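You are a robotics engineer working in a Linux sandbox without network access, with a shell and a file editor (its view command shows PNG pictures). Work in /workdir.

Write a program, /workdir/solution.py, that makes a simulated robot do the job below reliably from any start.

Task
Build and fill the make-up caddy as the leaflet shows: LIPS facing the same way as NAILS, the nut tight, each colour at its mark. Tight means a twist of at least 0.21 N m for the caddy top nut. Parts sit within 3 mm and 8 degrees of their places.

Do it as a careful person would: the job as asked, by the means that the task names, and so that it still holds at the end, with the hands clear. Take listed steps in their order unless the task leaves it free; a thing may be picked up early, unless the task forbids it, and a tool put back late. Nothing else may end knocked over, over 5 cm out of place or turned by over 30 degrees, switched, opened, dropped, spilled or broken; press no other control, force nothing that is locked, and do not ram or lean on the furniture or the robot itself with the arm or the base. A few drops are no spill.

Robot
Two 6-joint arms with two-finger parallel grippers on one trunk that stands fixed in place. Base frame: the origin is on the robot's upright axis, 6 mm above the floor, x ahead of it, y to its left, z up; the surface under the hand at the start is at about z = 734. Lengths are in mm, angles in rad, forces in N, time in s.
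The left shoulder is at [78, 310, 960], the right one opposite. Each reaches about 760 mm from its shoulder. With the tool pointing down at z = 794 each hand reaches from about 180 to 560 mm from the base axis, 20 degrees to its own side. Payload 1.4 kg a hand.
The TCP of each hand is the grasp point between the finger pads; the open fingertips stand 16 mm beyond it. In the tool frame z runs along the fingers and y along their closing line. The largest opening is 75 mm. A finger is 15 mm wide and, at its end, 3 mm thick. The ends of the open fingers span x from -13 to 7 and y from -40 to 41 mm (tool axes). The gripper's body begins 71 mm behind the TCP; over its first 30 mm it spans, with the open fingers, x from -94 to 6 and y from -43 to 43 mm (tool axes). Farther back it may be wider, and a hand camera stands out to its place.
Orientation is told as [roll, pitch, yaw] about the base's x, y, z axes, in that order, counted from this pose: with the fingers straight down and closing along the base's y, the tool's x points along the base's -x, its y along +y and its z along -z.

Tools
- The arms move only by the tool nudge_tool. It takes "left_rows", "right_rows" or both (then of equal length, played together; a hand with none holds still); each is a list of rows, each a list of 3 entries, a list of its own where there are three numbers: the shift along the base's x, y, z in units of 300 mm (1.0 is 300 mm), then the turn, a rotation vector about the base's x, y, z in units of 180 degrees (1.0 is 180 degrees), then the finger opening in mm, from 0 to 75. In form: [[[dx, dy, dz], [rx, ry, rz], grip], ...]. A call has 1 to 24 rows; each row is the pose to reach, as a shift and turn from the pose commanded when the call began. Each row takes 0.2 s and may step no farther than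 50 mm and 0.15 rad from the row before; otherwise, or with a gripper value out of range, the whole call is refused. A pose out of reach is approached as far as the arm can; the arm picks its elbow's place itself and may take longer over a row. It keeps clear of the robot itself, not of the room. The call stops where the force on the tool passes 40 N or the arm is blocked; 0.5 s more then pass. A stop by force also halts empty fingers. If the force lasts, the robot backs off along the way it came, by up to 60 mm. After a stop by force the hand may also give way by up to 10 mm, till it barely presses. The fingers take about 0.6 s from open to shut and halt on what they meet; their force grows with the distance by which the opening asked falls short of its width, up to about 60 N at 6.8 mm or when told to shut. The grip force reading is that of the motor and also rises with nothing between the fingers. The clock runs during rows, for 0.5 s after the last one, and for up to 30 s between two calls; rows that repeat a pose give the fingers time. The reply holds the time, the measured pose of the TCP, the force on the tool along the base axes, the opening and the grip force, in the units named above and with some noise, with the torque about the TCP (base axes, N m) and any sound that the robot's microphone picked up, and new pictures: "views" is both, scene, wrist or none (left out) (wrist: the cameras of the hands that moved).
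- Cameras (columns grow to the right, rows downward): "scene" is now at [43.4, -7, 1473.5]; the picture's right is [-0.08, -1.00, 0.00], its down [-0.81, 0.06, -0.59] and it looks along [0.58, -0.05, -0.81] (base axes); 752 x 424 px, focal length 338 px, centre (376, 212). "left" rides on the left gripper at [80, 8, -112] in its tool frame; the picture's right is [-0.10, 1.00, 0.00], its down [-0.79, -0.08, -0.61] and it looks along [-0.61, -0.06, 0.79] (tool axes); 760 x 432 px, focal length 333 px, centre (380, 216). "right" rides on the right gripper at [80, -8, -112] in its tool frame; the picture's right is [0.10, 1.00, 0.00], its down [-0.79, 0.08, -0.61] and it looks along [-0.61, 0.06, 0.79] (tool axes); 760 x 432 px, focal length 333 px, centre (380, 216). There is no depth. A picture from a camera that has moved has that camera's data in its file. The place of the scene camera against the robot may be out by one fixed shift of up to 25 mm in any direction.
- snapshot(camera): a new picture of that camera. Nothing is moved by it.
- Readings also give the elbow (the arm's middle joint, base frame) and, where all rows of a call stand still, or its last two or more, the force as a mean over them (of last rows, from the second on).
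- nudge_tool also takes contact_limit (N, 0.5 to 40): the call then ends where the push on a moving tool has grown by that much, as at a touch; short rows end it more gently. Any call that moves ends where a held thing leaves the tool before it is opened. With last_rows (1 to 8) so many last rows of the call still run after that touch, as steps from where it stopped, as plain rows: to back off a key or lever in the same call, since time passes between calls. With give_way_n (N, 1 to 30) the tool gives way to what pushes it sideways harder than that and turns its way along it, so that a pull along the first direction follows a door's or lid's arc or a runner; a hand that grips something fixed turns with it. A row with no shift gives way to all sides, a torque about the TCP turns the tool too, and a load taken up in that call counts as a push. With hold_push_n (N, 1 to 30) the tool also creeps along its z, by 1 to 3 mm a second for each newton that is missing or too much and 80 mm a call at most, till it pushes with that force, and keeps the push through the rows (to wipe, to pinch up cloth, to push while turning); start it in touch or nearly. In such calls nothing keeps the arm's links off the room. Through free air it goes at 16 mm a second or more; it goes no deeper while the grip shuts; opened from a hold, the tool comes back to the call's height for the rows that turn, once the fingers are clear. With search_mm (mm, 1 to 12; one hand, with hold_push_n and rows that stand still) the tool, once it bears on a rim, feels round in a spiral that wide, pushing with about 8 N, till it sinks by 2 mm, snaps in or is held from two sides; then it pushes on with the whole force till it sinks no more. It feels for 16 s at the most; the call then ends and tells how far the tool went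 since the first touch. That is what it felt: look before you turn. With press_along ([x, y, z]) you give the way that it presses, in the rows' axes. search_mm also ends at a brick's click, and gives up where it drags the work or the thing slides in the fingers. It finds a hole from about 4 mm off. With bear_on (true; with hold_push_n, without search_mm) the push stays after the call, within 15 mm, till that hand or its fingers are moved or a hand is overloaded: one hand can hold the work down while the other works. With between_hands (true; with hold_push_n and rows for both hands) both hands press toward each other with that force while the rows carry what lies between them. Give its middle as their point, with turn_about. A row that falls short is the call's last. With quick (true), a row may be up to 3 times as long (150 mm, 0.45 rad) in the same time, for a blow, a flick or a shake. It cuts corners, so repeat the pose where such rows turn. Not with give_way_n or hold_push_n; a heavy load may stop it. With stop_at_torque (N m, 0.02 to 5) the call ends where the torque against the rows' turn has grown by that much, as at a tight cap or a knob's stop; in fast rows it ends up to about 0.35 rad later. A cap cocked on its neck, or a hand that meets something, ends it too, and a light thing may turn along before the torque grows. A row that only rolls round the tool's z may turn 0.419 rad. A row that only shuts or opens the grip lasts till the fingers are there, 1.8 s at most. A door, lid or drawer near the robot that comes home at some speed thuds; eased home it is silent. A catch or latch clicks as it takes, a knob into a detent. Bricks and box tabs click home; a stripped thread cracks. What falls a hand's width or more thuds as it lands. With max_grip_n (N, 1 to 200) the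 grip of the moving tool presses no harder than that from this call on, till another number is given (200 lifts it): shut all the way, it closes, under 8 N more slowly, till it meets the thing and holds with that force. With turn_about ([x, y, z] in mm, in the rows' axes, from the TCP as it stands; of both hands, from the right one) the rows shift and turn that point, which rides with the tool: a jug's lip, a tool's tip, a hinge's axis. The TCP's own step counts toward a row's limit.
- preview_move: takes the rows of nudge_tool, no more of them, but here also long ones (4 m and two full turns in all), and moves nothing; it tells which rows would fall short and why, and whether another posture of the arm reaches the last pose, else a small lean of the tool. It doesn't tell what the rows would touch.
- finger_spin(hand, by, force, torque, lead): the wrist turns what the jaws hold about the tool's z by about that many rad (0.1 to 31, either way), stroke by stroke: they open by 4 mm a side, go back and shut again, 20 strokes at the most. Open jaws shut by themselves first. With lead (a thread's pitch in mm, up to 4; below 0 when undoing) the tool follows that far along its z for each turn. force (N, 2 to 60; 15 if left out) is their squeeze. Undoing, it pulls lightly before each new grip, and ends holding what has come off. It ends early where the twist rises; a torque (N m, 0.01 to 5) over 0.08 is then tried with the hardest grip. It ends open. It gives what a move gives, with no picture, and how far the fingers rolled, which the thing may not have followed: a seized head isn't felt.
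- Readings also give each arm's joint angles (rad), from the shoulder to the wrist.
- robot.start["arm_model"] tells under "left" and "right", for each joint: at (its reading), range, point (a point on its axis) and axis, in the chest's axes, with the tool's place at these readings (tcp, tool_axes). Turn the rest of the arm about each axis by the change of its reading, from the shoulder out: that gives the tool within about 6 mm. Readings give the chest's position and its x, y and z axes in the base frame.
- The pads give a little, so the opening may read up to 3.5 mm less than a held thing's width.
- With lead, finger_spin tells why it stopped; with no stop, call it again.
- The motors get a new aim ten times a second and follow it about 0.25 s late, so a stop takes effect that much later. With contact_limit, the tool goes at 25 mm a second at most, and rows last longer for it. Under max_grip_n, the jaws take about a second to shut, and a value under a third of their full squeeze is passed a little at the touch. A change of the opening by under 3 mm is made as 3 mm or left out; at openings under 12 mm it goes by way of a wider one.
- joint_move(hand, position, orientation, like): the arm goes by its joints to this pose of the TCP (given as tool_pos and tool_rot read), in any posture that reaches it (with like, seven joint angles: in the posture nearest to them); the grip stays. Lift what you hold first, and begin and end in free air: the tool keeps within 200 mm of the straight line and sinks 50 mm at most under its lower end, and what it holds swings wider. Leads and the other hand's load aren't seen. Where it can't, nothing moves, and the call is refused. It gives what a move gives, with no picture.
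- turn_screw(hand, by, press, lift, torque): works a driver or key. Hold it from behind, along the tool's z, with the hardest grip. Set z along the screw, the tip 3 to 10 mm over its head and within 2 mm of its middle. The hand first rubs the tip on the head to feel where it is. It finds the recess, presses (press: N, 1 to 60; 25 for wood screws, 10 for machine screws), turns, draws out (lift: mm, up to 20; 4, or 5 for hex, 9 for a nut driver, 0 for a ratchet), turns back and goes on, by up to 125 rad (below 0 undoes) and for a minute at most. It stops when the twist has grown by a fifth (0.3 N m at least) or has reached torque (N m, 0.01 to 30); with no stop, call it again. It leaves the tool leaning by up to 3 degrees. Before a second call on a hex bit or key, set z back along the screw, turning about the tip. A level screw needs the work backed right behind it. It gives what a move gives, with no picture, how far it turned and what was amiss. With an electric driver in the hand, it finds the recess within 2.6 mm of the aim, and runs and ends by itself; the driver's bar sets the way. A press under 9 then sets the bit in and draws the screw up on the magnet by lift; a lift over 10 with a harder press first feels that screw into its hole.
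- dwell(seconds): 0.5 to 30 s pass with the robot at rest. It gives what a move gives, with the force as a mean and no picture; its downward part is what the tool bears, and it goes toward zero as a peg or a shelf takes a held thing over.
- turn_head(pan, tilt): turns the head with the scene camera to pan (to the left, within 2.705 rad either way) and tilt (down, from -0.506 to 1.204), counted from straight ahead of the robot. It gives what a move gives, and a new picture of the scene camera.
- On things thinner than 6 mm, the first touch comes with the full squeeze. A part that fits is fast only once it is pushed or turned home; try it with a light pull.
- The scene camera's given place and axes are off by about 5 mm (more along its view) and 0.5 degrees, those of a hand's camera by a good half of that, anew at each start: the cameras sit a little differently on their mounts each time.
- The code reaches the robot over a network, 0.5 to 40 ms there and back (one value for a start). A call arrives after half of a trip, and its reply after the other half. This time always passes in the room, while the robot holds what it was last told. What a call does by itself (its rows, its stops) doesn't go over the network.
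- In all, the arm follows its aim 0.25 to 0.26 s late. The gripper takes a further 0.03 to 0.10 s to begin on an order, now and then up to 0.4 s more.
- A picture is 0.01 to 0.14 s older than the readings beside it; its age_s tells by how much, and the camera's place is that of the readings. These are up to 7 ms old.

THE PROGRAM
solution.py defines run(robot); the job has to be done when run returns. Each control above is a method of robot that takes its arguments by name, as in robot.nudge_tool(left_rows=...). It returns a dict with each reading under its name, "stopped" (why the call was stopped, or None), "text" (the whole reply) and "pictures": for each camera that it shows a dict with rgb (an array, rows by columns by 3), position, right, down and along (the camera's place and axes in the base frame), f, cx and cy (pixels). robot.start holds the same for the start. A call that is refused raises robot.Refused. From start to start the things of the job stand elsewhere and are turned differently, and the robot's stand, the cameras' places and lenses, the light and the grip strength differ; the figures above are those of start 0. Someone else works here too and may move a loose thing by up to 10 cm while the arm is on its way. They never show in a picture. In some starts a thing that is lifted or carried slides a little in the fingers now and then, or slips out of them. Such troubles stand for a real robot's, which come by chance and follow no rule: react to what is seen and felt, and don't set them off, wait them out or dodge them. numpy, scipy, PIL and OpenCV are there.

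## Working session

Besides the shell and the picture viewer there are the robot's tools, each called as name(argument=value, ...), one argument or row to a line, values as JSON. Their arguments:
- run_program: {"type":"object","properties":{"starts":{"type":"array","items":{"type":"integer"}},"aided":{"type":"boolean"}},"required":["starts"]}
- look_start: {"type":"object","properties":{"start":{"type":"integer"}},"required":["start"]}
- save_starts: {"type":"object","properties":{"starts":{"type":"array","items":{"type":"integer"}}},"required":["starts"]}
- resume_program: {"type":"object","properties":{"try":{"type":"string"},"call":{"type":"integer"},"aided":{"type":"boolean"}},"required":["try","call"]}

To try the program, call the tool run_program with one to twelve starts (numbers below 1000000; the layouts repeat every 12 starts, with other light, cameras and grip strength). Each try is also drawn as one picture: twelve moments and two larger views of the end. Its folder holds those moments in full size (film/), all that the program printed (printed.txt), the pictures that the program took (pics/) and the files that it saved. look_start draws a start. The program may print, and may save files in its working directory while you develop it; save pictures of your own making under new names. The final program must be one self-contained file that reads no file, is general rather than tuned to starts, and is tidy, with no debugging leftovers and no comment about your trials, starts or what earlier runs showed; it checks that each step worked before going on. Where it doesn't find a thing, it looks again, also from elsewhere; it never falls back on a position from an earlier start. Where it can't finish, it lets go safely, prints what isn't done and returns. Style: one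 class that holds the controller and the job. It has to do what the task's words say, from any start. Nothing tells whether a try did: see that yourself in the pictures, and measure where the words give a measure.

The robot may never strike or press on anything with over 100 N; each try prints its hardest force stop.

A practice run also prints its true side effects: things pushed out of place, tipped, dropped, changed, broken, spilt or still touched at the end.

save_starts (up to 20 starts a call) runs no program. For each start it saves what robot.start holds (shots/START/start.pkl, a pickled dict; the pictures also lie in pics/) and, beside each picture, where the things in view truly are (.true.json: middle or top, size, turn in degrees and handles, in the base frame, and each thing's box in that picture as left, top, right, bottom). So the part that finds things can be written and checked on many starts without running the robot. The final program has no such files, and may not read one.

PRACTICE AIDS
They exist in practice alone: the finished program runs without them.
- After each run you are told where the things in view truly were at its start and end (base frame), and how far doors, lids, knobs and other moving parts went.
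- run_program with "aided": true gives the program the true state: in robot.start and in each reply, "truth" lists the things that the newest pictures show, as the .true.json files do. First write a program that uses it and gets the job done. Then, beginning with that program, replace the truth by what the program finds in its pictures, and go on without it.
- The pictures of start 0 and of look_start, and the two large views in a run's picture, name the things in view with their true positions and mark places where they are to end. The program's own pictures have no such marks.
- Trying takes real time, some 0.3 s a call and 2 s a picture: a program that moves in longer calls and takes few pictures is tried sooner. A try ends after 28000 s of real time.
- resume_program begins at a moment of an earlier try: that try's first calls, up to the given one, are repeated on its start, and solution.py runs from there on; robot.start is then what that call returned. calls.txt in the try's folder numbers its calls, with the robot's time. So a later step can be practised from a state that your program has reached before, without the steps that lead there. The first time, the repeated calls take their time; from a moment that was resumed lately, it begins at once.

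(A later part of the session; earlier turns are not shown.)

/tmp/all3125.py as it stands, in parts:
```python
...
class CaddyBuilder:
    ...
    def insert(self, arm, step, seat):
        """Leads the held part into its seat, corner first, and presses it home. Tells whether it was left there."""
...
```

```bash
cd /workdir; cat dev/src/p9*; cat dev/src/p8*
```

```text
    # ------------------------------------------------------------ setbacks

    def free_spots(self, thing, stances):
        """Poses for a thing on bare table, the handiest first."""
        radius, boxes, table = thing.shape.size / 2, self.obstacles(without=[thing]), self.pose(self.table)
        disc = np.c_[level(np.vstack([ring(radius - 5), ring(radius / 2)]), 12), np.zeros(32)]
        left, right = (self.place_of(tray)[Y] for tray in self.trays)

        def cost(spot):
            crowded = norm(spot[:3, 3] - self.place_of(self.base)) < 155 + radius
            return (min(abs(norm(spot[:2, 3] - arm.shoulder.pose[:2, 3]) - 380) for arm in self.arms)
                    + 0.3 * norm(spot[:3, 3] - self.place_of(thing)) + 100 * crowded
                    - 8 * box_distance(boxes, shift(z=18) @ spot, disc))

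        spots = [table @ shift(x, y) for x, y in product(range(270, 601, 30), np.arange(right, left, 30))]
        spots = sorted((spot for spot in spots if box_distance(boxes, spot, disc) > 11), key=cost)
        rests = [shift(*-apply(stance, thing.shape.centre)[:2]) @ resting(thing.shape, stance) for stance in stances]
        return [spot @ turn(Z, yaw * DEG) @ rest
                for spot, yaw, rest in product(spots[:6] + spots[6::1 + len(spots) // 16], range(0, 360, 20), rests)]

    def landing(self, thing, spot, hold):
        """The tool's pose for letting go at a spot. The nut may tip the last bit, to keep the hand off the table."""
        pose = spot @ hold
        if thing is self.nut and tilt_of(pose @ DOWN) > 30 * DEG:
            righting = 13 * DEG * unit(np.cross(UP, pose[:3, Z]))
            pose = shift(z=2) @ turn_about(apply(spot, thing.shape.centre), righting) @ pose
        tips = apply(pose, level(rectangle(11, min(thing.shape.size, 80), 1.5), 16))
        return shift(z=max(0.0, self.place_of(self.table)[Z] + 2 - tips[:, Z].min())) @ pose

    def landings(self, arm, thing, hold, width, spots):
        """The spots where a thing can be let go from a hold, as (cost, number), the best first."""
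        boxes, poses = self.obstacles(without=[thing]), [self.landing(thing, spot, hold) for spot in spots]
        costs = [(self.effort(arm, pose, boxes, min(width + 12, 75)) + 2 * k / len(spots), k)
                 for k, pose in enumerate(poses)
                 if pose[Z, Z] < -0.35 and self.solve(arm, shift(z=30) @ pose, 0.1) is not None
                 and (width < 65 or has_fallen(spots[k]))]
        return sorted(entry for entry in costs if entry[0] < math.inf)

    def set_down(self, arm, spots):
        """Puts the held thing down on the handiest of the spots. Tells whether one was in reach."""
        thing = arm.held
        options = self.landings(arm, thing, inverse(thing.pose), arm.gap, spots)
        if not options:
            return False
        spot = spots[options[0][1]]

        def over(height):
            return self.column(arm, self.landing(thing, spot, inverse(thing.pose)), [height])[0]

        self.engage(arm)
        self.travel(arm, over(25))
        self.watch(arm)
        self.glide(arm, [over(6)])
        self.settle(arm, over(6), 1.5)
        self.watch(arm)
        self.work(arm, spot[:3, 3], [(over(0), -1.8 * UP, 14)])
        self.release(arm, self.table, spot, arm.grasp.width + 12, 2)
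        thing.found = False
        return True

    def lose(self, thing):
        """Notes that a thing must be looked for, round the place where it was last held."""
        if thing.parent is not self.table:
            thing.area = self.place_of(thing), 220
        thing.found = thing.known = False
        self.put(thing, self.table, self.pose(thing), spread(np.zeros(6)))

    def free_hands(self):
        for arm in self.arms:
            thing = arm.held
            if thing and not self.holds(arm):
                arm.held, arm.droop = None, np.zeros(6)
                self.lose(thing)
                self.relax(arm)
                self.grip(arm, arm.grasp.width + 10)
                self.rise(arm, 25)
            elif thing:
                attitude = shift(*-thing.pose[:3, 3]) @ thing.pose
                as_held = [pointing((0, 0, 0), 0, tilt * DEG) @ attitude for tilt in (0, 30, 55)]
                if not any(self.set_down(arm, self.free_spots(thing, stances))
                           for stances in ([IDENTITY], lying(thing.kind), as_held)):
                    raise RuntimeError("there is no place to set it down")

    def meeting(self, giver, step):
        """The best pose for offering a held divider to the other hand, with that hand's grasp."""
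        taker, hold, boxes = self.other(giver), inverse(step.thing.pose), self.obstacles()
        options = [(self.way_in(step, [(grasp.cost, taker, grasp)]).cost, grasp)
                   for grasp in second_grasps(giver.grasp.pose)]
        options, best = sorted(options, key=lambda option: option[0])[:12], Record(cost=math.inf)

        def cost(arm, pose):
            across = 4 * max(0.0, arm.side * pose[Y, Z] + 0.6)
            return across + sum(self.effort(arm, pose @ shift(z=-back), boxes, 75) for back in (0, 60))

        for x, z, yaw, lean, roll in product((380, 450), (170, 230), range(0, 360, 20), *2 * [range(-60, 61, 20)]):
            pose = self.pose(self.table) @ shift(x, 0, z) @ turn(Z, yaw * DEG)
            pose = pose @ turn(X, lean * DEG) @ turn(Y, roll * DEG) @ shift(z=-45)
            offering = cost(giver, pose @ hold) if giver.side * (pose @ hold)[Y, Z] < 0 else math.inf
            for more, grasp in options if offering < best.cost else ():
                total = offering + min(more, 20) - min(options[0][0], 20) + cost(taker, pose @ grasp.pose)
                if total < best.cost:
                    best = Record(cost=total, pose=pose, grasp=grasp, fits=more < math.inf)
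        return best

    def hand_over(self, giver, step):
        """Passes a divider held by its edges to the other hand. Tells whether that can now put it in."""
        thing, taker, way = step.thing, self.other(giver), self.meeting(giver, step)
        if way.cost == math.inf or not self.travel(giver, way.pose @ inverse(thing.pose)):
            return False
        self.watch(giver, both=True)
        taker.busy = True
        self.grip(taker, 36)
        if not self.travel(taker, self.pose(thing) @ way.grasp.pose @ shift(z=-60)):
            return False
        for back in (40, 0):
            self.watch(giver, both=True)
            pose = self.pose(thing) @ way.grasp.pose @ shift(z=-back)
            self.glide(taker, [pose])
            self.settle(taker, pose, 2.0)
        self.watch(giver, both=True)
        self.clasp(taker, thing, way.grasp)
        keeper, idle = (taker, giver) if self.holds(taker) else (giver, taker)
        self.rehang(thing, keeper.tool)
        idle.held = None
        self.grip(idle, idle.grasp.width + 30)
        self.glide(idle, [self.leaned(idle, self.pose(idle.tool) @ shift(z=-55), margin=0.03)])
        return keeper is taker and way.fits

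    def pass_in(self, arm, step, grasp):
        """Takes a fallen divider by its edges and has the other hand put it in. Tells whether it sits."""
        if not self.take(arm, step.thing, grasp):
            return False
        self.lift(arm)
        return self.hand_over(arm, step) and self.insert(self.other(arm), step, step.seats[0]) and self.sits(step)

    def helps(self, step, spot, at_once):
        """Whether a part at a spot could be righted further or, if it stands, be taken (to its seat at once)."""
        picks = self.picks(step.thing, spot)
        if has_fallen(spot) and step.thing in self.dividers:
            return any(can_pass(grasp) for _, _, grasp in picks[:5])
        if has_fallen(spot):
            return sum(tilt_of(grasp.pose @ DOWN) < tilt_of(spot) - 35 * DEG for _, _, grasp in picks) > 3
        if at_once:
            return self.way_in(step, picks).cost < 2 * AWKWARD
        return any(cost < 1.5 * AWKWARD for cost, _, _ in picks)

    def way_in(self, step, picks):
        goals = [self.pose(step.holder) @ seat for seat in step.seats]
        return self.plan(picks, goals, self.obstacles(without=[step.thing]), step.thing.kind)

    def restage(self, step, picks):
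        """Moves a part to where it can be taken in a better way. Tells whether there is such a place."""
        thing, distinct = step.thing, {}
        for cost, arm, grasp in picks:
            distinct.setdefault((arm.name, grasp.width, *grasp.pose[:3, :3].round(2).flat), (cost, arm, grasp))
        fallen = has_fallen(self.pose(thing))
        for stances in ([IDENTITY], lying(thing.kind), [DOWN] * (thing is self.nut))[:3 if fallen else 1]:
            spots, ways = self.free_spots(thing, stances), {}
            options = ([(cost + more, number, arm, grasp)
                        for more, number in self.landings(arm, thing, grasp.pose, grasp.width, spots)]
                       for cost, arm, grasp in distinct.values())
            for _, number, arm, grasp in sorted(sum(islice(filter(None, options), 25), []), key=lambda way: way[0]):
                ways.setdefault(number, (arm, grasp))
            for at_once, (number, (arm, grasp)) in product((True, False)[:1 + fallen], islice(ways.items(), 80)):
                if self.helps(step, spots[number], at_once):
                    if self.take(arm, thing, grasp):
                        self.lift(arm)
                        self.set_down(arm, spots[number:number + 1])
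                    return True
        return False

    def shove(self, thing):
        """Draws a part that cannot be gripped to where it can, or topples it. Tells whether there is a way to."""
        pose, boxes, balls = self.pose(thing), self.obstacles(without=[thing]), shape_balls(thing.shape)
        top = np.r_[apply(pose, thing.shape.centre)[:2], self.top_of(thing)]
        tools = [(arm, pointing(top, yaw * DEG, tilt * DEG) @ shift(-2, 0, -16), tilt / 30)
                 for arm, yaw, tilt in product(self.arms, range(0, 360, 20), range(-30, 61, 15))]
        room, best = min(5.0, box_distance(boxes, shift(z=8) @ pose, balls) - 1), Record(gain=len(self.picks(thing)))
        for way in np.vstack([ring(distance, corners=12) for distance in (35, 80)]):
            moves = [shift(*share * way) for share in np.linspace(0, 1, 5)]
            if min(box_distance(boxes, shift(z=8) @ move @ pose, balls) for move in moves) > room:
                costs = [cost + sum(self.effort(arm, move @ tool, boxes, 0) for move in moves[::2])
                         for arm, tool, cost in tools]
                toppling = abs(unit(way) @ pose[:2, Y]) > 0.85 and thing in self.dividers and has_fallen(pose)
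                gain = len(self.picks(thing, moves[-1] @ pose)) + toppling if min(costs) < math.inf else 0
                if gain > best.gain:
                    best = Record(gain=gain, start=tools[np.argmin(costs)][:2], move=moves[-1])
        if hasattr(best, "move"):
            self.drag(*best.start, thing, best.move)
        return hasattr(best, "move")

    def drag(self, arm, tool, thing, move):
        """Presses the shut fingertips on a thing and slides it along."""
        tip = apply(tool, 16 * UP)
        self.engage(arm)
        self.grip(arm, 0)
        if self.travel(arm, *self.column(arm, tool, [15])):
            self.glide(arm, [shift(z=4) @ tool])
            self.work(arm, tip, [(tool, -3 * UP, 8), (move @ tool, -3 * UP + 2 * unit(move[:3, 3]), 16)])
            self.relax(arm)
            self.rise(arm, 30)

    def dislodge(self, thing):
        """Shoves a part that no grip suits, or turns the base under it. It is then looked for afresh."""
        centre = apply(self.pose(thing), thing.shape.centre)
        thing.duds += 3 * [centre]
        moved = self.shove(thing) or self.support(thing, centre[None])[0] == BASE_TOP and self.turn_base(QUARTER)
        self.lose(thing)
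        if not moved:
            raise RuntimeError("it cannot be taken where it seems to be")

    # ------------------------------------------------------------ the job

    def sits(self, step):
        """Checks by eye that a part is in its seat; if it is not seen there at all, it counts as fallen."""
        thing, arm, seen, missed = step.thing, next(arm for arm in self.arms if arm.busy), False, False
        views = [(arm, None, 0), (self.other(arm), None, 0), *product([arm], (0, 100, -100), (0, 60, -60))]
        for eye, aside, yaw in views:
            if missed and eye is not arm:
                continue
            if aside is None or self.point_at(arm, (self.pose(thing) @ shift(y=aside))[:3, 3], 170, yaw * DEG):
                self.loosen(thing, spread([1, 1, 2, 0.04, 0.04, 0.02]) * (aside is not None))
                self.look(eye)
                self.locate(self.base)
                thing.pose[Z, 3] = max(thing.pose[Z, 3], step.seats[0][Z, 3])
                seen |= self.in_sight(thing)
                missed = thing.fit and thing.fit.share > 0.5 and thing.fit.edges < 0.35
                if (self.in_sight(thing) and self.is_near(step, 2.5, 2.8)
                        and not edge_on(thing, thing.fit.pose, 0.15 if aside else 0.3)):
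                    return True
        if not seen:
            self.lose(thing)
        return False

    def attempt(self, step, last):
        """Tries a step once, or prepares it. Tells whether the step is done."""
        thing = step.thing
        self.free_hands()
        self.locate(self.base)
        self.locate(thing)
        picks = self.picks(thing)
        way = self.way_in(step, picks)
        awkward = picks and way.cost > picks[0][0] + AWKWARD
        if awkward and not (last or has_fallen(self.pose(thing))) and self.bring_base():
            return False
        if way.cost > 3 * AWKWARD:
            for _, arm, grasp in picks:
                if can_pass(grasp):
                    return self.pass_in(arm, step, grasp)
            if self.restage(step, picks):
                return False
        if way.cost == math.inf:
            self.dislodge(thing)
            return False
        on_post = thing is self.nut and thing.parent is self.base
        if not self.take(way.arm, thing, way.grasp):
            return False
        if not on_post:
            self.lift(way.arm)
        if thing is self.nut:
            return (on_post or self.start_nut(way.arm, step)) and self.tighten(way.arm, step) and self.sits(step)
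        return self.insert(way.arm, step, step.seats[way.goal]) and self.sits(step)

    def complete(self, step):
        troubles = []
        for count in range(40):
            try:
                step.done = self.attempt(step, count % 4 == 3)
            except RuntimeError as trouble:
                troubles.append(str(trouble))
                if troubles.count(str(trouble)) > 5:
                    raise RuntimeError(f"{step.thing.name}: {trouble}") from None
            if step.done:
                return
        raise RuntimeError(f"the {step.thing.name} could not be put in")

    def run(self):
        try:
            self.survey()
            self.steps = self.list_steps()
            self.bring_base()
            for step in self.steps:
                self.complete(step)
            print("The caddy is built and filled.")
        except (RuntimeError, self.robot.Refused) as trouble:
            missing = ", ".join(step.thing.name for step in self.steps if not step.done)
            print(f"Stopped: {trouble}. Not done: {missing or 'all steps'}.")
        try:
            self.free_hands()
            for arm in self.arms:
                if arm.busy:
                    self.park(arm)
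        except (RuntimeError, self.robot.Refused) as trouble:
            print(f"The hands could not be cleared: {trouble}.")


def run(robot):
    CaddyBuilder(robot).run()

    # ------------------------------------------------------------ the nut

    def orbit(self, arm, pose):
        """Commands that carry a tool pose clockwise round the post, as far as the wrist allows."""
        post = self.pose(self.base)
        middle = self.heading(arm, post[:3, 3]) - yaw_of(pose @ DOWN)
        commands = [self.solve(arm, post @ turn(Z, middle + angle) @ inverse(post) @ pose, 0.1)
                    for angle in np.linspace(1.7, -1.7, 25)]
        runs = [list(run) for lacking, run in groupby(commands, lambda q: q is None) if not lacking]
        if max(map(len, runs), default=0) < 5:
            raise RuntimeError("the post is out of reach")
        return np.array(max(runs, key=len))

    def start_nut(self, arm, step):
        """Sets the held nut on the stud. Tells whether it sank onto the thread."""
        for _ in range(6):
            first = self.tool_at(arm, self.orbit(arm, self.entry(step, step.seats[0], (0, 0), 15))[0])
            seat = shift(z=NUT_SEAT) @ turn(Z, yaw_of(inverse(self.pose(self.base)) @ first @ self.nut.pose))
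            if not self.hover(arm, step, seat, (0, 0), 1.2):
                continue
            for sway, height in (([(0, 0)] * 3, 8.4), (ring(1, corners=6), 10)):
                pose = self.entry(step, seat, (0, 0), 8)
                self.work(arm, self.place_of(self.nut), [(pose, np.r_[way, -1.5], 4) for way in [*sway, (0, 0)]])
                self.watch(arm)
                if self.is_near(step, 2.5, height):
                    return True
            self.rise(arm, 15)
        return False

    def resists(self, arm):
        """Inches the nut on while it bites, leaning on it so that the base holds. Tells whether it came tight."""
        pose, place = self.tool_at(arm, arm.q + arm.droop), self.place_of(self.nut)
        for angle in np.arange(0.085, 0.9, 0.055):
            goal = self.solve(arm, turn_about(place, -angle * UP) @ pose)
            if goal is None:
                break
            goal = goal + self.push(arm, place, -5 * UP)
            self.play(arm, self.ramp(arm, arm.command, goal, 6) + [goal] * 2)
            if not (self.holds(arm) and BITING_TWIST < arm.twist < FULL_TWIST):
                break
        return self.holds(arm) and arm.twist > TIGHT_TWIST

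    def stroke(self, arm, step, commands):
        """Turns the held nut along commands. Tells whether it came tight."""
        commands = commands + self.push(arm, self.place_of(self.nut), -2 * UP)
        while len(commands) > 1 and self.holds(arm):
            rows = self.ramp(arm, arm.command, commands[1], 44) + list(commands[2:])
            ran = self.play(arm, rows[:24], stop_at_torque=0.33)
            if self.holds(arm) and (not ran or self.offset(step)[Z] < 1.5) and self.resists(arm):
                return True
            commands = commands[len(commands) if ran else 1 + norm(commands - arm.q, axis=1).argmin():]
        return False

    def tighten(self, arm, step):
        """Turns the held nut down, stroke by stroke, and lets go. Tells whether it came tight."""
        upright = grasps("nut")[0]
        commands = self.orbit(arm, self.entry(step, step.seats[0], (0, 0), self.offset(step)[Z]))
        for count in range(MOST_STROKES + 1):
            tight = self.stroke(arm, step, commands)
            if not count and self.holds(arm) and self.offset(step)[Z] > THREAD_START:
                self.play(arm, self.ramp(arm, arm.command, commands[-2], 44) + list(commands[-3::-1]))
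                self.rise(arm, 20)
                return False
            on_post = self.pose(self.base) @ shift(z=NUT_SEAT + np.clip(self.offset(step)[Z], 0, 8))
            if tight or count == MOST_STROKES:
                self.release(arm, self.base, on_post, 46, 0.3)
                self.loosen(self.base, spread([3, 3, 0, 0, 0, 0.15]))
                return tight
            self.relax(arm)
            self.unclasp(arm, self.base, on_post, 46, 0.3)
            commands = self.orbit(arm, on_post @ upright.pose)
            back = commands[:1 + norm(commands - arm.q, axis=1).argmin():2][::-1]
            self.play(arm, self.ramp(arm, arm.command, back[0], 40) + list(back[1:]), quick=True)
            self.shake(arm, back[-1], 2.0, 8)
            self.look(arm)
            if not self.base.found:
                self.rise(arm, 40)
                return False
            commands = self.orbit(arm, self.pose(self.base) @ shift(z=self.nut.pose[Z, 3]) @ upright.pose)
            spin = turn(Z, yaw_of(self.relative(self.nut, arm.tool) @ DOWN))
            self.clasp(arm, self.nut, Record(pose=spin @ upright.pose, width=upright.width))
            if not self.holds(arm):
                raise RuntimeError("it came off the post")
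```

```bash
cd /workdir; sed -n 298,370p dev/src/p4.py; cat dev/src/p1.py | sed -n 1,130p
```

```text
        turns = [turn(Z, yaw) @ shift(*-centre[:2]) @ rest for yaw in np.arange(0, period - 0.01, 10 * DEG)]
        places = np.vstack(places)
        poses = np.tile(turns, (len(places), 1, 1))
        poses[:, :3, 3] += places.repeat(len(turns), 0)
        return poses

    def leeway(self, thing):
        """How far a thing's height and lean may differ from those of a plain rest; more once the work has begun."""
        if self.steps:
            return {"tier": (14, 0.22), "base": (8, 0.045), "nut": (4, 0.025)}.get(thing.kind, (8, 0.2))
        return {"tier": (10, 0.15), "base": (8, 0.015), "tray": (3, 0.015)}.get(thing.kind, (2, 0.025))

    def suspicion(self, thing, centre):
        """What speaks against a place for a thing: a twin there, false finds, the leaflet behind the trays."""
        if any(norm(centre - apply(self.pose(twin), twin.shape.centre)) < thing.shape.size / 5
               for twin in self.things if twin.found and twin.kind == thing.kind and twin is not thing):
            return 1.0
        left, right = map(self.place_of, self.trays)
        behind = (thing.kind in LOW_GRIPS and np.cross(centre - right, unit(left - right))[Z] > 110
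                  and not self.support(thing, centre[None])[0])
        return 0.2 * behind + 0.04 * sum(norm(centre - place) < thing.shape.size / 3 for place in thing.duds)

    def best_match(self, view, thing, area, others):
        """The best fit of a thing within an area that keeps out of the boxes of others."""
        shape, camera, (near, radius) = thing.shape, self.pose(view.camera), area
        into, blockers = inverse(camera), self.blockers(view, thing)
        depth = depth_map(view, blockers)
        core = np.r_[shape.centre, 0][None] if shape.spots or self.steps else shape_balls(shape)
        load = [(self.relative(thing, rider), rider.shape) for rider in self.riders(thing)[1:]]
        rise, lean = self.leeway(thing)
        scale = max(2.0, shape.size * view.f / norm(near - camera[:3, 3]) / 28)
        matches = []
        for attitude in attitudes(thing.kind) if self.steps else [IDENTITY]:
            poses = self.candidates(view, thing, resting(shape, attitude), near, radius, depth)
            if len(poses):
                poses = poses[np.argsort(-rate_poses(view, shape, thing.colour, into @ poses, scale, depth))[:1500]]
            for _ in range(8 if shape.size > 150 else 5):
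                if not len(poses):
                    break
                pose = poses[0]
                poses = poses[(norm(poses[:, :3, 3] - pose[:3, 3], axis=1) > shape.size / 8)
                              | ((poses[:, :3, :3] * pose[:3, :3]).sum((1, 2)) < 2.8)]
                axes = inverse(pose) @ shift(*apply(pose, shape.centre))
                prior = spread([shape.size / 25 + rise / 2] * 2 + [rise, lean, lean, 0.1], axes)
                hiding = blockers + [(into @ pose @ at, rider) for at, rider in load]
                fit = fit_shape(view, shape, thing.colour, into @ pose, prior, hiding, depth)
                if (fit and self.telling(thing, fit, 0.3)
                        and box_distance(others, camera @ fit.pose, core) > (-30 if shape.spots else -5)):
                    fit.quality -= max(0.0, borrowed(view, shape, fit.pose, blockers) - 0.15)
                    fit.quality -= self.suspicion(thing, apply(camera @ fit.pose, shape.centre))
                    matches.append(Record(fit=fit, pose=pose, blockers=hiding))
        return max(matches, key=lambda match: match.fit.quality + 0.2 * match.fit.share, default=None)

    def hunt(self, view, thing, bar=SURE_FIT):
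        """Searches a view for a thing and takes it into the estimate. A covered base is found by its tier."""
        marker = self.tier if self.tier.parent is thing else thing
        shape, mount = marker.shape, self.relative(thing, marker)
        others = self.obstacles(without=self.riders(thing) + self.trays)
        match = self.best_match(view, marker, thing.area, others)
        thing.fit = match and match.fit
        if not match or match.fit.quality < bar:
            return False
        facing = IDENTITY
        if shape.spots:
            ahead, back = (spot_match(view, shape, match.fit.pose @ turn(Z, angle), match.blockers)
                           for angle in (0, math.pi))
            habit = 0.6 * math.cos(yaw_of(match.pose) - yaw_of(self.pose(marker))) if thing.known else 0.0
            if max(ahead, back) < 0.55 and abs(ahead - back + habit) < 0.5:
                return False
            facing = turn(Z, math.pi * (ahead - back + habit < 0))
        pose = match.pose @ facing @ inverse(mount)
        pose = self.on_table(pose) if thing is self.base else pose
        axes = inverse(pose) @ shift(*apply(pose, thing.shape.centre))
"""Builds and fills the make-up caddy.

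Known outlines are fitted to the pictures. One Kalman filter holds the poses of the things
together with the errors of the arms and cameras, so every look also calibrates the robot.
The base is drawn within reach of both hands; then the parts go in, in the leaflet's order.
Poses are 4 x 4 matrices, twists are [shift, rotation vector]; mm, rad, N.
"""
import math
from contextlib import suppress
from functools import lru_cache
from itertools import groupby, islice, product
from types import SimpleNamespace as Record

import cv2
import numpy as np
from scipy.linalg import block_diag
from scipy.optimize import linear_sum_assignment
from scipy.spatial.transform import Rotation

# ---------------------------------------------------------------- poses

X, Y, Z = 0, 1, 2
UP = np.array([0.0, 0.0, 1.0])
IDENTITY = np.eye(4)
DOWN = np.diag([-1.0, 1.0, -1.0, 1.0])
DEG = math.pi / 180
QUARTER = math.pi / 2
norm = np.linalg.norm


def unit(v):
    return v / np.maximum(norm(v, axis=-1, keepdims=True), 1e-12)


def wrap(angle, period=2 * math.pi):
    return (angle + period / 2) % period - period / 2


def shift(x=0.0, y=0.0, z=0.0):
    pose = np.eye(4)
    pose[:3, 3] = x, y, z
    return pose


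def turn(axis, angle):
    pose = np.eye(4)
    i, j = (axis + 1) % 3, (axis + 2) % 3
    pose[i, i] = pose[j, j] = math.cos(angle)
    pose[j, i], pose[i, j] = math.sin(angle), -math.sin(angle)
    return pose


def from_twist(twist):
    """The pose of a twist, or the poses of an array of them."""
    twist = np.array(twist, float)
    pose = np.tile(IDENTITY, twist.shape[:-1] + (1, 1))
    pose[..., :3, :3] = Rotation.from_rotvec(twist[..., 3:]).as_matrix()
    pose[..., :3, 3] = twist[..., :3]
    return pose


def to_twist(pose):
    return np.r_[pose[:3, 3], Rotation.from_matrix(pose[:3, :3]).as_rotvec()]


def turn_about(point, rotation):
    return from_twist(np.r_[point, rotation]) @ shift(*-np.asarray(point))


def inverse(pose):
    result = np.eye(4)
    result[:3, :3] = pose[:3, :3].T
    result[:3, 3] = -pose[:3, 3] @ pose[:3, :3]
    return result


def apply(pose, points):
    return points @ pose[:3, :3].T + pose[:3, 3]


def adjoint(pose):
    """Carries a small twist from a pose's own axes into its parent's."""
    result = np.zeros((6, 6))
    result[:3, :3] = result[3:, 3:] = pose[:3, :3]
    result[:3, 3:] = np.cross(pose[:3, 3], pose[:3, :3].T).T
    return result


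def yaw_of(pose):
    return math.atan2(pose[1, 0], pose[0, 0])


def tilt_of(pose):
    return math.acos(min(1.0, max(-1.0, pose[2, 2])))


def spread(sigma, axes=IDENTITY):
    """The covariance of a twist with these deviations in the frame axes."""
    root = adjoint(axes) * sigma
    return root @ root.T


# ---------------------------------------------------------------- the arms
# side is 1 for the left arm and -1 for the right one; poses count from the arm's first joint.

SIDES = {"left": 1, "right": -1}
JOINT_RANGE = np.array([[-2.58, -1.53, 0.42, -1.535, 0.2, -2.059], [3.01, 2.05, 3.0, 1.535, 2.94, 2.059]])
JOINT_STIFFNESS = np.array([80.0, 80.0, 80.0, 12.0, 10.0, 10.0])  # N m / rad
JOINT_FRICTION = np.array([5.0, 11.0, 8.0, 10.0, 10.0, 9.0]) / 1000  # lag behind the command
TREMBLE = JOINT_FRICTION * [1, 1, -1, 1, 1, 1]
JOINT_PLAY = np.array([3.0, 0.5, 0.2, 0.5, 1.2, 0.8]) / 1000
JOINT_WOBBLE = np.array([3.0, 2.0, 3.0, 3.0, 4.0, 4.0]) / 1000
JOINT_FLEX = np.array([0.0, 0.7, 0.0, 7.0, 15.0, 5.0]) / 1000  # rad / N m, not in the readings
JOINT_ERROR = np.array([20.0, 10.0, 14.0, 55.0, 30.0, 35.0]) / 1000
LINK_MASS = np.array([0.0, 1.5, 1.0, 0.47, 0.4, 0.7])
RAISED = np.array([-0.35, 1.45, 1.0, QUARTER, 0.0])  # the joints after the first, with the hand held high
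FOLDED = np.array([-0.3, 1.75])  # the shoulder and the elbow of an arm that waits
FINGERTIPS = 48  # so many of the hand's balls stand for its fingertips
PAST_FINGERS = np.array([0.0, -0.28, 0.96])  # the middle of a hand camera's free view
UPPER_ARM, FOREARM, FOREARM_BEND = 264.0, math.hypot(60, 245), math.atan2(60, 245)


def shoulder_pose(side):
    return shift(60, 300 * side, 960)


def arm_chain(side, q):
    """The tool's pose, and a point on and the direction of each joint's axis."""
    links = (((0, 0, 0), Z, -side), ((20, 0, 0), Y, 1), ((0, 0, UPPER_ARM), Y, 1),
             ((-60, 0, 245), Y, 1), ((0, 0, 74), X, -side), ((0, 0, 0), Y, 1))
```

```bash
cd /workdir; cat dev/src/p7.py; cat dev/src/p6.py
```

```text
    # ------------------------------------------------------------ putting parts in

    def offset(self, step):
        """The twist from the nearest of a step's seats to its part."""
        pose = self.relative(step.holder, step.thing)
        return min((to_twist(inverse(seat) @ pose) for seat in step.seats), key=lambda twist: norm(twist[3:]))

    def is_near(self, step, aside, above):
        offset = self.offset(step)
        return norm(offset[:2]) < aside and -4 < offset[Z] < above and norm(offset[3:5]) < 7 * DEG

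    def entry(self, step, seat, *where):
        """The tool's pose that has the held part in an entry pose."""
        return self.pose(step.holder) @ seat @ entry_pose(step.thing.kind, *where) @ inverse(step.thing.pose)

    def watch(self, arm, both=False):
        """Looks at the held part and at the base."""
        if not self.holds(arm):
            raise RuntimeError("it slipped out of the fingers")
        self.loosen(arm.held, spread([0.2, 0.1, 0.2, 0.004, 0.008, 0.004], arm.grasp.pose))
        self.loosen(self.base, spread([0.3, 0.3, 0, 0, 0, 0.003]))
        for each in [arm, self.other(arm)][:1 + both]:
            self.look(each)

    def lift(self, arm):
        """Lifts the held thing clear, making up for how far the arm sags under it."""
        goal = self.place_of(arm.tool)[Z] + (42 if arm.held is self.tier else 30)
        for _ in range(3):
            self.rise(arm, goal - self.place_of(arm.tool)[Z])
            if self.place_of(arm.tool)[Z] > goal - 7:
                break
            arm.droop = np.clip(arm.command - arm.q, -0.05, 0.05)
        self.watch(arm)

    def approach(self, arm, pose):
        """Stops high over a tool pose for a look. A divider is turned so that the other hand sees its face."""
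        eye, boxes, flat = inverse(self.pose(self.other(arm).camera)), self.obstacles(arm), arm.held in self.dividers
        height = max(map(self.top_of, self.riders(self.base))) + 12 - (pose @ arm.held.pose)[Z, 3]
        for yaw in (0, 30, -30, 50, -50, 75, -75) if height > 15 else ():
            high = self.leaned(arm, shift(z=height) @ turn_about(pose[:3, 3], yaw * DEG * UP) @ pose)
            if (high is not None and not (flat and edge_on(arm.held, eye @ high @ arm.held.pose, 0.45))
                    and box_distance(boxes, high, self.load_balls(arm)) > 5):
                self.travel(arm, high)
                self.watch(arm, both=flat)
                return

    def hover(self, arm, step, seat, signs, tolerance):
        """Brings the held part just over the mouth of its seat. Tells whether it got there."""
        self.locate(self.base)
        self.engage(arm)
        depth, before = ENTRIES[step.thing.kind][0], self.pose(self.base)
        self.approach(arm, self.entry(step, seat, signs, depth + 32))
        if self.has_moved(self.base, before, 12):
            return False
        arrived = self.travel(arm, self.leaned(arm, self.entry(step, seat, signs, depth + 32, 0, 1), margin=0.03))
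        self.watch(arm, both=True)
        if not arrived or self.has_moved(self.base, before, 12):
            return False
        self.glide(arm, [self.entry(step, seat, signs, depth + 6, 1, 1)])
        for _ in range(3):
            self.settle(arm, self.entry(step, seat, signs, depth + 5, 1, 1), tolerance)
            self.watch(arm, both=step.thing is self.tier)
            aim = self.entry(step, seat, signs, depth + 5, 1, 1) @ step.thing.pose
            if norm(self.place_of(step.thing)[:2] - aim[:2, 3]) < tolerance:
                break
        return self.base.found

    def press_home(self, arm, step, seat, force):
        """Presses the held part down into its seat, rocking it all round: lightly at first if it has caught."""
        height, point = self.offset(step)[Z], self.place_of(step.thing)
        caught, home = (self.entry(step, seat, (0, 0), z) for z in (height, 0))
        rounds = [(caught, 1.5), (home, force)] if height > 5 else [(home, force)]
        stages = [(pose, np.r_[way, -push], 4) for pose, push in rounds for way in ring(1.5, corners=4)]
        self.work(arm, point, stages + [(home, -force * UP, 4), (home, -2 * UP, 4)])

    def insert(self, arm, step, seat):
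        """Leads the held part into its seat, corner first, and presses it home. Tells whether it was left there."""
        depth, corner, _, _, nudge = ENTRIES[step.thing.kind]
        for attempt in range(6):
            corners = self.corners(arm, step.thing.kind, self.pose(step.holder) @ seat, inverse(step.thing.pose),
                                   arm.gap, self.obstacles())
            signs = np.array(corners[attempt % len(corners)][1])
            if not self.hover(arm, step, seat, signs, 1.5):
                continue
            axes = self.pose(step.holder) @ seat
            aside = axes[:3, :2] @ (signs * nudge)
            stages = [((depth - 3, 1, 1), -2 * UP, 10), ((depth - 4, 0, 1), aside - 2.5 * UP, 14),
                      ((depth - 6, 0, 0), aside - 2.5 * UP, 14), ((0, 0, 0), -3 * UP, 10)]
            self.work(arm, apply(axes, np.r_[signs * corner, depth]),
                      [(self.entry(step, seat, signs, *place), force, rows) for place, force, rows in stages])
            for force, aside, above in ((6, 7, 2.2), (14, 3.5, 5.5)):
                if self.holds(arm) and self.is_near(step, 5, depth - 3):
                    self.press_home(arm, step, seat, force)
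                if self.holds(arm):
                    self.watch(arm)
                if self.is_near(step, aside, above) or not self.holds(arm):
                    self.release(arm, step.holder, self.pose(step.holder) @ seat, arm.grasp.width + 10, 0.4)
                    return True
                if not self.is_near(step, 4, depth - 3):
                    break
            self.relax(arm)
            self.rise(arm, depth + 15 - self.offset(step)[Z])
        return False
    # ------------------------------------------------------------ fine moves

    def commands_for(self, arm, poses):
        poses = [None if pose is None else self.leaned(arm, pose, margin=-0.04, most=6) for pose in poses]
        if any(pose is None for pose in poses):
            raise RuntimeError("a place is out of reach")
        return [np.clip(self.solve(arm, pose, -0.04), *JOINT_RANGE) for pose in poses]

    def push(self, arm, point, force, twist=0.0):
        """What must be added to the command for the tool to bear on a point with a force and a twist about z."""
        wrench = adjoint(arm.shoulder.pose).T @ np.r_[force, np.cross(point, force) + 1000 * twist * UP]
        return wrench @ arm_jacobian(arm.side, self.true_joints(arm)) / 1000 / JOINT_STIFFNESS

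    def glide(self, arm, poses, step=6.0):
        """Moves slowly through poses, leading each joint by its friction."""
        path = [arm.q + arm.droop]
        for q in self.commands_for(arm, poses):
            path += self.ramp(arm, path[-1], q, step)
        lead = JOINT_FRICTION * np.tanh((path[-1] - path[0]) / 0.005)
        commands = self.ramp(arm, arm.command, path[1] + lead, 20) + [q + lead for q in path[2:] + path[-1:] * 2]
        return self.play(arm, commands + path[-1:])

    def shake(self, arm, command, strength=2.2, rows=16):
        """Comes to rest on a command with a fading shake, which frees the joints of their friction."""
        swings = [strength * (1 - i / rows) * (-1) ** (i // 2) for i in range(rows + 1)]
        commands = [command + swing * TREMBLE for swing in swings]
        return self.play(arm, self.ramp(arm, arm.command, commands[0], 25) + commands[1:])

    def settle(self, arm, pose, tolerance, tries=2):
        """Brings the tool to a nearby pose as exactly as the readings tell. Tells whether nothing holds it up."""
        for _ in range(tries):
            miss = to_twist(inverse(pose) @ self.pose(arm.tool))
            if norm(miss * [1, 1, 0.6, 60, 60, 60]) < tolerance:
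                break
            self.shake(arm, *self.commands_for(arm, [pose]))
            if self.place_of(arm.tool)[Z] > pose[Z, 3] + 9:
                return False
            arm.droop = np.clip(0.3 * arm.droop + 0.7 * (arm.command - arm.q), -0.05, 0.05)
        return True

    def work(self, arm, point, stages, twist=0.0):
        """Goes through stages (tool pose, force on point, rows), trembling to keep the joints free."""
        path = [arm.command]
        for pose, force, rows in stages:
            goal = self.commands_for(arm, [pose])[0] + self.push(arm, point, force, twist)
            goal = np.clip(goal, JOINT_RANGE[0] + 0.012, JOINT_RANGE[1] - 0.012)
            path += list(np.linspace(path[-1], goal, 1 + max(rows, len(self.ramp(arm, path[-1], goal, 20))))[1:])
        return self.play(arm, [q + (-1) ** (i // 2) * TREMBLE for i, q in enumerate(path[1:-1])] + path[-1:])

    def column(self, arm, pose, heights):
        """Poses straight over a pose, leaned where the reach requires it."""
        return [self.leaned(arm, shift(z=height) @ pose, margin=0.03) for height in heights]

    def rise(self, arm, height):
        return self.glide(arm, self.column(arm, self.pose(arm.tool), np.linspace(0, height, 6)[1:]), 9)

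    def relax(self, arm):
        """Commands the arm to where it is, so that it bears on nothing."""
        self.restate(arm)
        self.play(arm, self.ramp(arm, arm.command, arm.q, 8))

    # ------------------------------------------------------------ taking and letting go

    def top_of(self, thing):
        return apply(self.pose(thing), thing.shape.coarse.points)[:, Z].max()

    def headroom(self, arm, pose, thing):
        """How far the tool must rise from a pose for the fingers to be over a thing."""
        return self.top_of(thing) + 14 - apply(pose, hand_balls(arm.side, 40)[:FINGERTIPS, :3])[:, Z].min()

    def nearest_arm(self, point):
        return min(self.arms, key=lambda arm: norm(point - arm.shoulder.pose[:3, 3]))

    def has_moved(self, thing, before, limit):
        points = thing.shape.coarse.points if thing is not self.nut else thing.shape.centre[None]
        return not thing.found or norm(apply(self.pose(thing), points) - apply(before, points), axis=1).max() > limit

    def take(self, arm, thing, grasp):
        """Goes over a thing, looks again, lowers the hand and grips. Tells whether it is held."""
        thing.misses.append((arm, grasp.pose))
        self.engage(arm)
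        self.grip(arm, grasp.opening)
        before, (pose, _) = self.pose(thing), self.grasp_pose(arm, thing, self.pose(thing) @ grasp.pose, 0.08)
        height = self.headroom(arm, pose, thing)
        if not self.travel(arm, *self.column(arm, pose, [height + 10])):
            return False
        descent = np.linspace(height, 12 * is_snug(grasp), 6)[1:]
        for heights, tolerance, tries in (([height], 2.0, 2), (descent, 2.5, 4)):
            self.look(arm)
            pose, _ = self.grasp_pose(arm, thing, self.pose(thing) @ grasp.pose, 0.0)
            if pose is None or self.has_moved(thing, before, 10):
                return False
            poses = self.column(arm, pose, heights)
            self.glide(arm, poses)
            free = self.settle(arm, poses[-1], tolerance, tries)
        self.look(arm)
        if not free or self.has_moved(thing, before, 12):
            arm.droop = np.zeros(6)
            self.rise(arm, height)
            return False
        if is_snug(grasp):
            self.straddle(arm, self.pose(thing) @ grasp.pose, self.obstacles(without=[thing]))
        self.clasp(arm, thing, grasp)
        if not self.holds(arm):
            self.release(arm, self.table, before, grasp.opening, 5)
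            return False
        thing.misses.pop()
        return True

    def straddle(self, arm, pose, boxes):
        """Lowers the fingers round a flat thing that all but fills them: first one, which nudges its edge."""
        _, side, rolled = self.best_roll(arm, pose, boxes)
        tip, outward = np.array([0, 37.5 * side, 15]), side * pose[:3, Y]
        self.work(arm, pose[:3, 3], [(shift(*4 * outward + 9 * UP) @ rolled, 0 * UP, 10)])
        inward = shift(*-3 * outward) @ self.bear_down(arm, shift(*4 * outward) @ rolled, tip, 0 * UP)
        self.work(arm, apply(pose, tip), [(inward @ rolled, -0.6 * UP - 0.8 * outward, 12)])
        self.bear_down(arm, inward @ pose, 15 * UP, -0.5 * outward)

    def bear_down(self, arm, pose, tip, push):
        """Bears down ever harder on a point of the tool, unless it gets below its place. Gives how it has sunk."""
        for force in (1.2, 2.5, 4):
            self.work(arm, apply(pose, tip), [(pose, push - force * UP, 12)])
            sunk = apply(pose, tip)[Z] - apply(self.pose(arm.tool), tip)[Z]
            if sunk > 2:
                break
        return shift(z=-np.clip(sunk, 0, 4))

    def clasp(self, arm, thing, grasp):
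        """Shuts the fingers on a thing, which centres it between them."""
        arm.held, arm.grasp = thing, grasp
        self.rehang(thing, arm.tool)
        self.grip(arm, 0)
        thing.pose = shift(y=-(thing.pose @ grasp.pose)[Y, 3]) @ thing.pose
        self.loosen(thing, spread([0.7, 0.5, 0.7, 0.02, 0.015, 0.02], grasp.pose))

    @staticmethod
    def holds(arm):
        return abs(arm.gap - arm.grasp.width + 1) < 3.2

    def release(self, arm, holder, pose, opening, doubt):
        """Lets go of the held thing, which is then near pose on holder, and lifts the hand clear."""
        thing = arm.held
        self.relax(arm)
        self.unclasp(arm, holder, pose, opening, doubt)
        arm.droop = np.zeros(6)
        self.rise(arm, self.headroom(arm, self.pose(arm.tool), thing))

    def unclasp(self, arm, holder, pose, opening, doubt):
        thing, arm.held = arm.held, None
        self.grip(arm, opening)
        rise, lean = (0.5, 0.003) if holder is self.table else (2.0, 0.02)
        self.put(thing, holder, pose, spread([doubt, doubt, rise, lean, lean, 0.02 + 2 * doubt / thing.shape.size]))
        thing.area = pose[:3, 3], 170

    # ------------------------------------------------------------ the base

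    def drag_route(self, place):
        """Places along which the base can slide to place past the trays, or None."""
        pose = self.pose(self.base)
        boxes = self.obstacles(without=self.riders(self.base))
        rim = shape_balls(self.base.shape)[self.base.shape.coarse.points[:, Z] < 3] + [0, 0, 10, 0]
        start, routes = pose[:2, 3], []
        for via in np.vstack([(start + place) / 2] + [ring(radius, *start, corners=24) for radius in (50, 100, 150)]):
            legs = (start, via), (via, place)
            route = np.vstack([np.linspace(a, b, 2 + int(norm(b - a) / 22))[1:] for a, b in legs])
            room = np.array([box_distance(boxes, shift(*point - start) @ pose, rim, 28) for point in route])
            if min(room) > min(5.0, box_distance(boxes, pose, rim) - 1):
                routes.append((norm(via - start) + norm(place - via) + 0.3 * np.sum((28 - room) ** 2), route))
        return min(routes, key=lambda route: route[0])[1] if routes else None

    def slide_base(self, poses):
        """Slides the base by its post through poses, bearing part of its weight. Tells whether it got hold of it."""
        riders = self.riders(self.base)
        way = self.plan(self.picks(self.base), poses[-1:], self.obstacles(without=riders))
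        if way.cost == math.inf or not self.take(way.arm, self.base, way.grasp):
            return False
        arm, pull = way.arm, np.zeros(3)
        hold = inverse(poses[0]) @ self.pose(arm.tool)
        for goal in poses[1:] + poses[-1:] * 2:
            aim = self.leaned(arm, goal @ hold, margin=0.0, most=3)
            force = np.r_[pull[:2], 2.1 + 0.4 * len(riders)]
            if aim is None or not self.work(arm, goal[:3, 3], [(aim, force, 5)], pull[2]):
                break
            now = self.pose(arm.tool) @ inverse(hold)
            pull += np.r_[0.2 * (goal[:2, 3] - now[:2, 3]), 5 * wrap(yaw_of(goal) - yaw_of(now))]
            pull = np.clip(pull, [-10, -10, -1], [10, 10, 1])
        post = self.pose(arm.tool) @ inverse(hold) @ shift(z=hold[Z, 3])
        self.release(arm, self.table, self.on_table(post), 45, 5)
        self.point_at(arm, self.place_of(self.base), 190)
        self.look(arm)
        return True

    def turn_base(self, angle):
        parts = np.linspace(0, angle, 2 + int(abs(angle) / 0.25))
        return self.tier.parent is not self.base and self.slide_base([self.pose(self.base) @ turn(Z, a) for a in parts])

    def bring_base(self):
        """Slides the base within reach of both hands and turns it to suit the work. Tells whether it moved."""
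        before = self.pose(self.base)
        for _ in range(8 if self.tier.parent is not self.base else 0):
            self.locate(self.base)
            pose = self.pose(self.base)
            route = self.work_route()
            if route is not None:
                self.slide_base([pose] + [shift(*point - pose[:2, 3]) @ pose for point in route])
                continue
            angle = self.best_turn([step for step in self.steps if not step.done])
            if abs(angle) < 5 * DEG:
                break
            self.turn_base(angle / math.ceil(abs(angle) / (100 * DEG)))
        return self.has_moved(self.base, before, 10)

    def locate(self, thing):
        """Makes sure that a thing's place is known, if need be by a search with either hand."""
        if not (thing.found if thing is self.base else self.is_certain(thing)):
            arm = self.nearest_arm(thing.area[0])
            if not self.search(arm, [thing]) and not self.search(self.other(arm), [thing]):
                thing.duds = []
                raise RuntimeError(f"the {thing.name} was not found again")
```

```bash
cd /workdir; python3 - <<'E'
import sys
sys.path.insert(0,'/workdir/dev')
from ed import *
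import inspect, ed
print(inspect.getsource(ed))
E
```

```text
import re
def sub(f,a,b,n=1):
    p='/workdir/dev/src/'+f+'.py';s=open(p).read();assert s.count(a)>=1,(f,'MISSING',a[:80]);assert n==0 or s.count(a)==n,(f,s.count(a),a[:80]);open(p,'w').write(s.replace(a,b))
def fn(f,new):
    """replace the def with the same name and indent"""
    p='/workdir/dev/src/'+f+'.py';s=open(p).read();new=new.strip('\n');m=re.match(r'( *)def (\w+)\(',new);ind,name=m.groups()
    a=re.search(r'^'+ind+'def '+name+r'\(',s,re.M).start();e=re.compile(r'\n+(?= {0,%d}[^ \n])|\n*\Z'%len(ind)).search(s,a+1).start()
    open(p,'w').write(s[:a]+new+s[e:])
def rm(f,name,ind='    '):
    p='/workdir/dev/src/'+f+'.py';s=open(p).read()
    a=re.search(r'^'+ind+'def '+name+r'\(',s,re.M).start();e=re.compile(r'\n+(?= {0,%d}[^ \n])|\n*\Z'%len(ind)).search(s,a+1).end()
    open(p,'w').write(s[:a]+s[e:])
```

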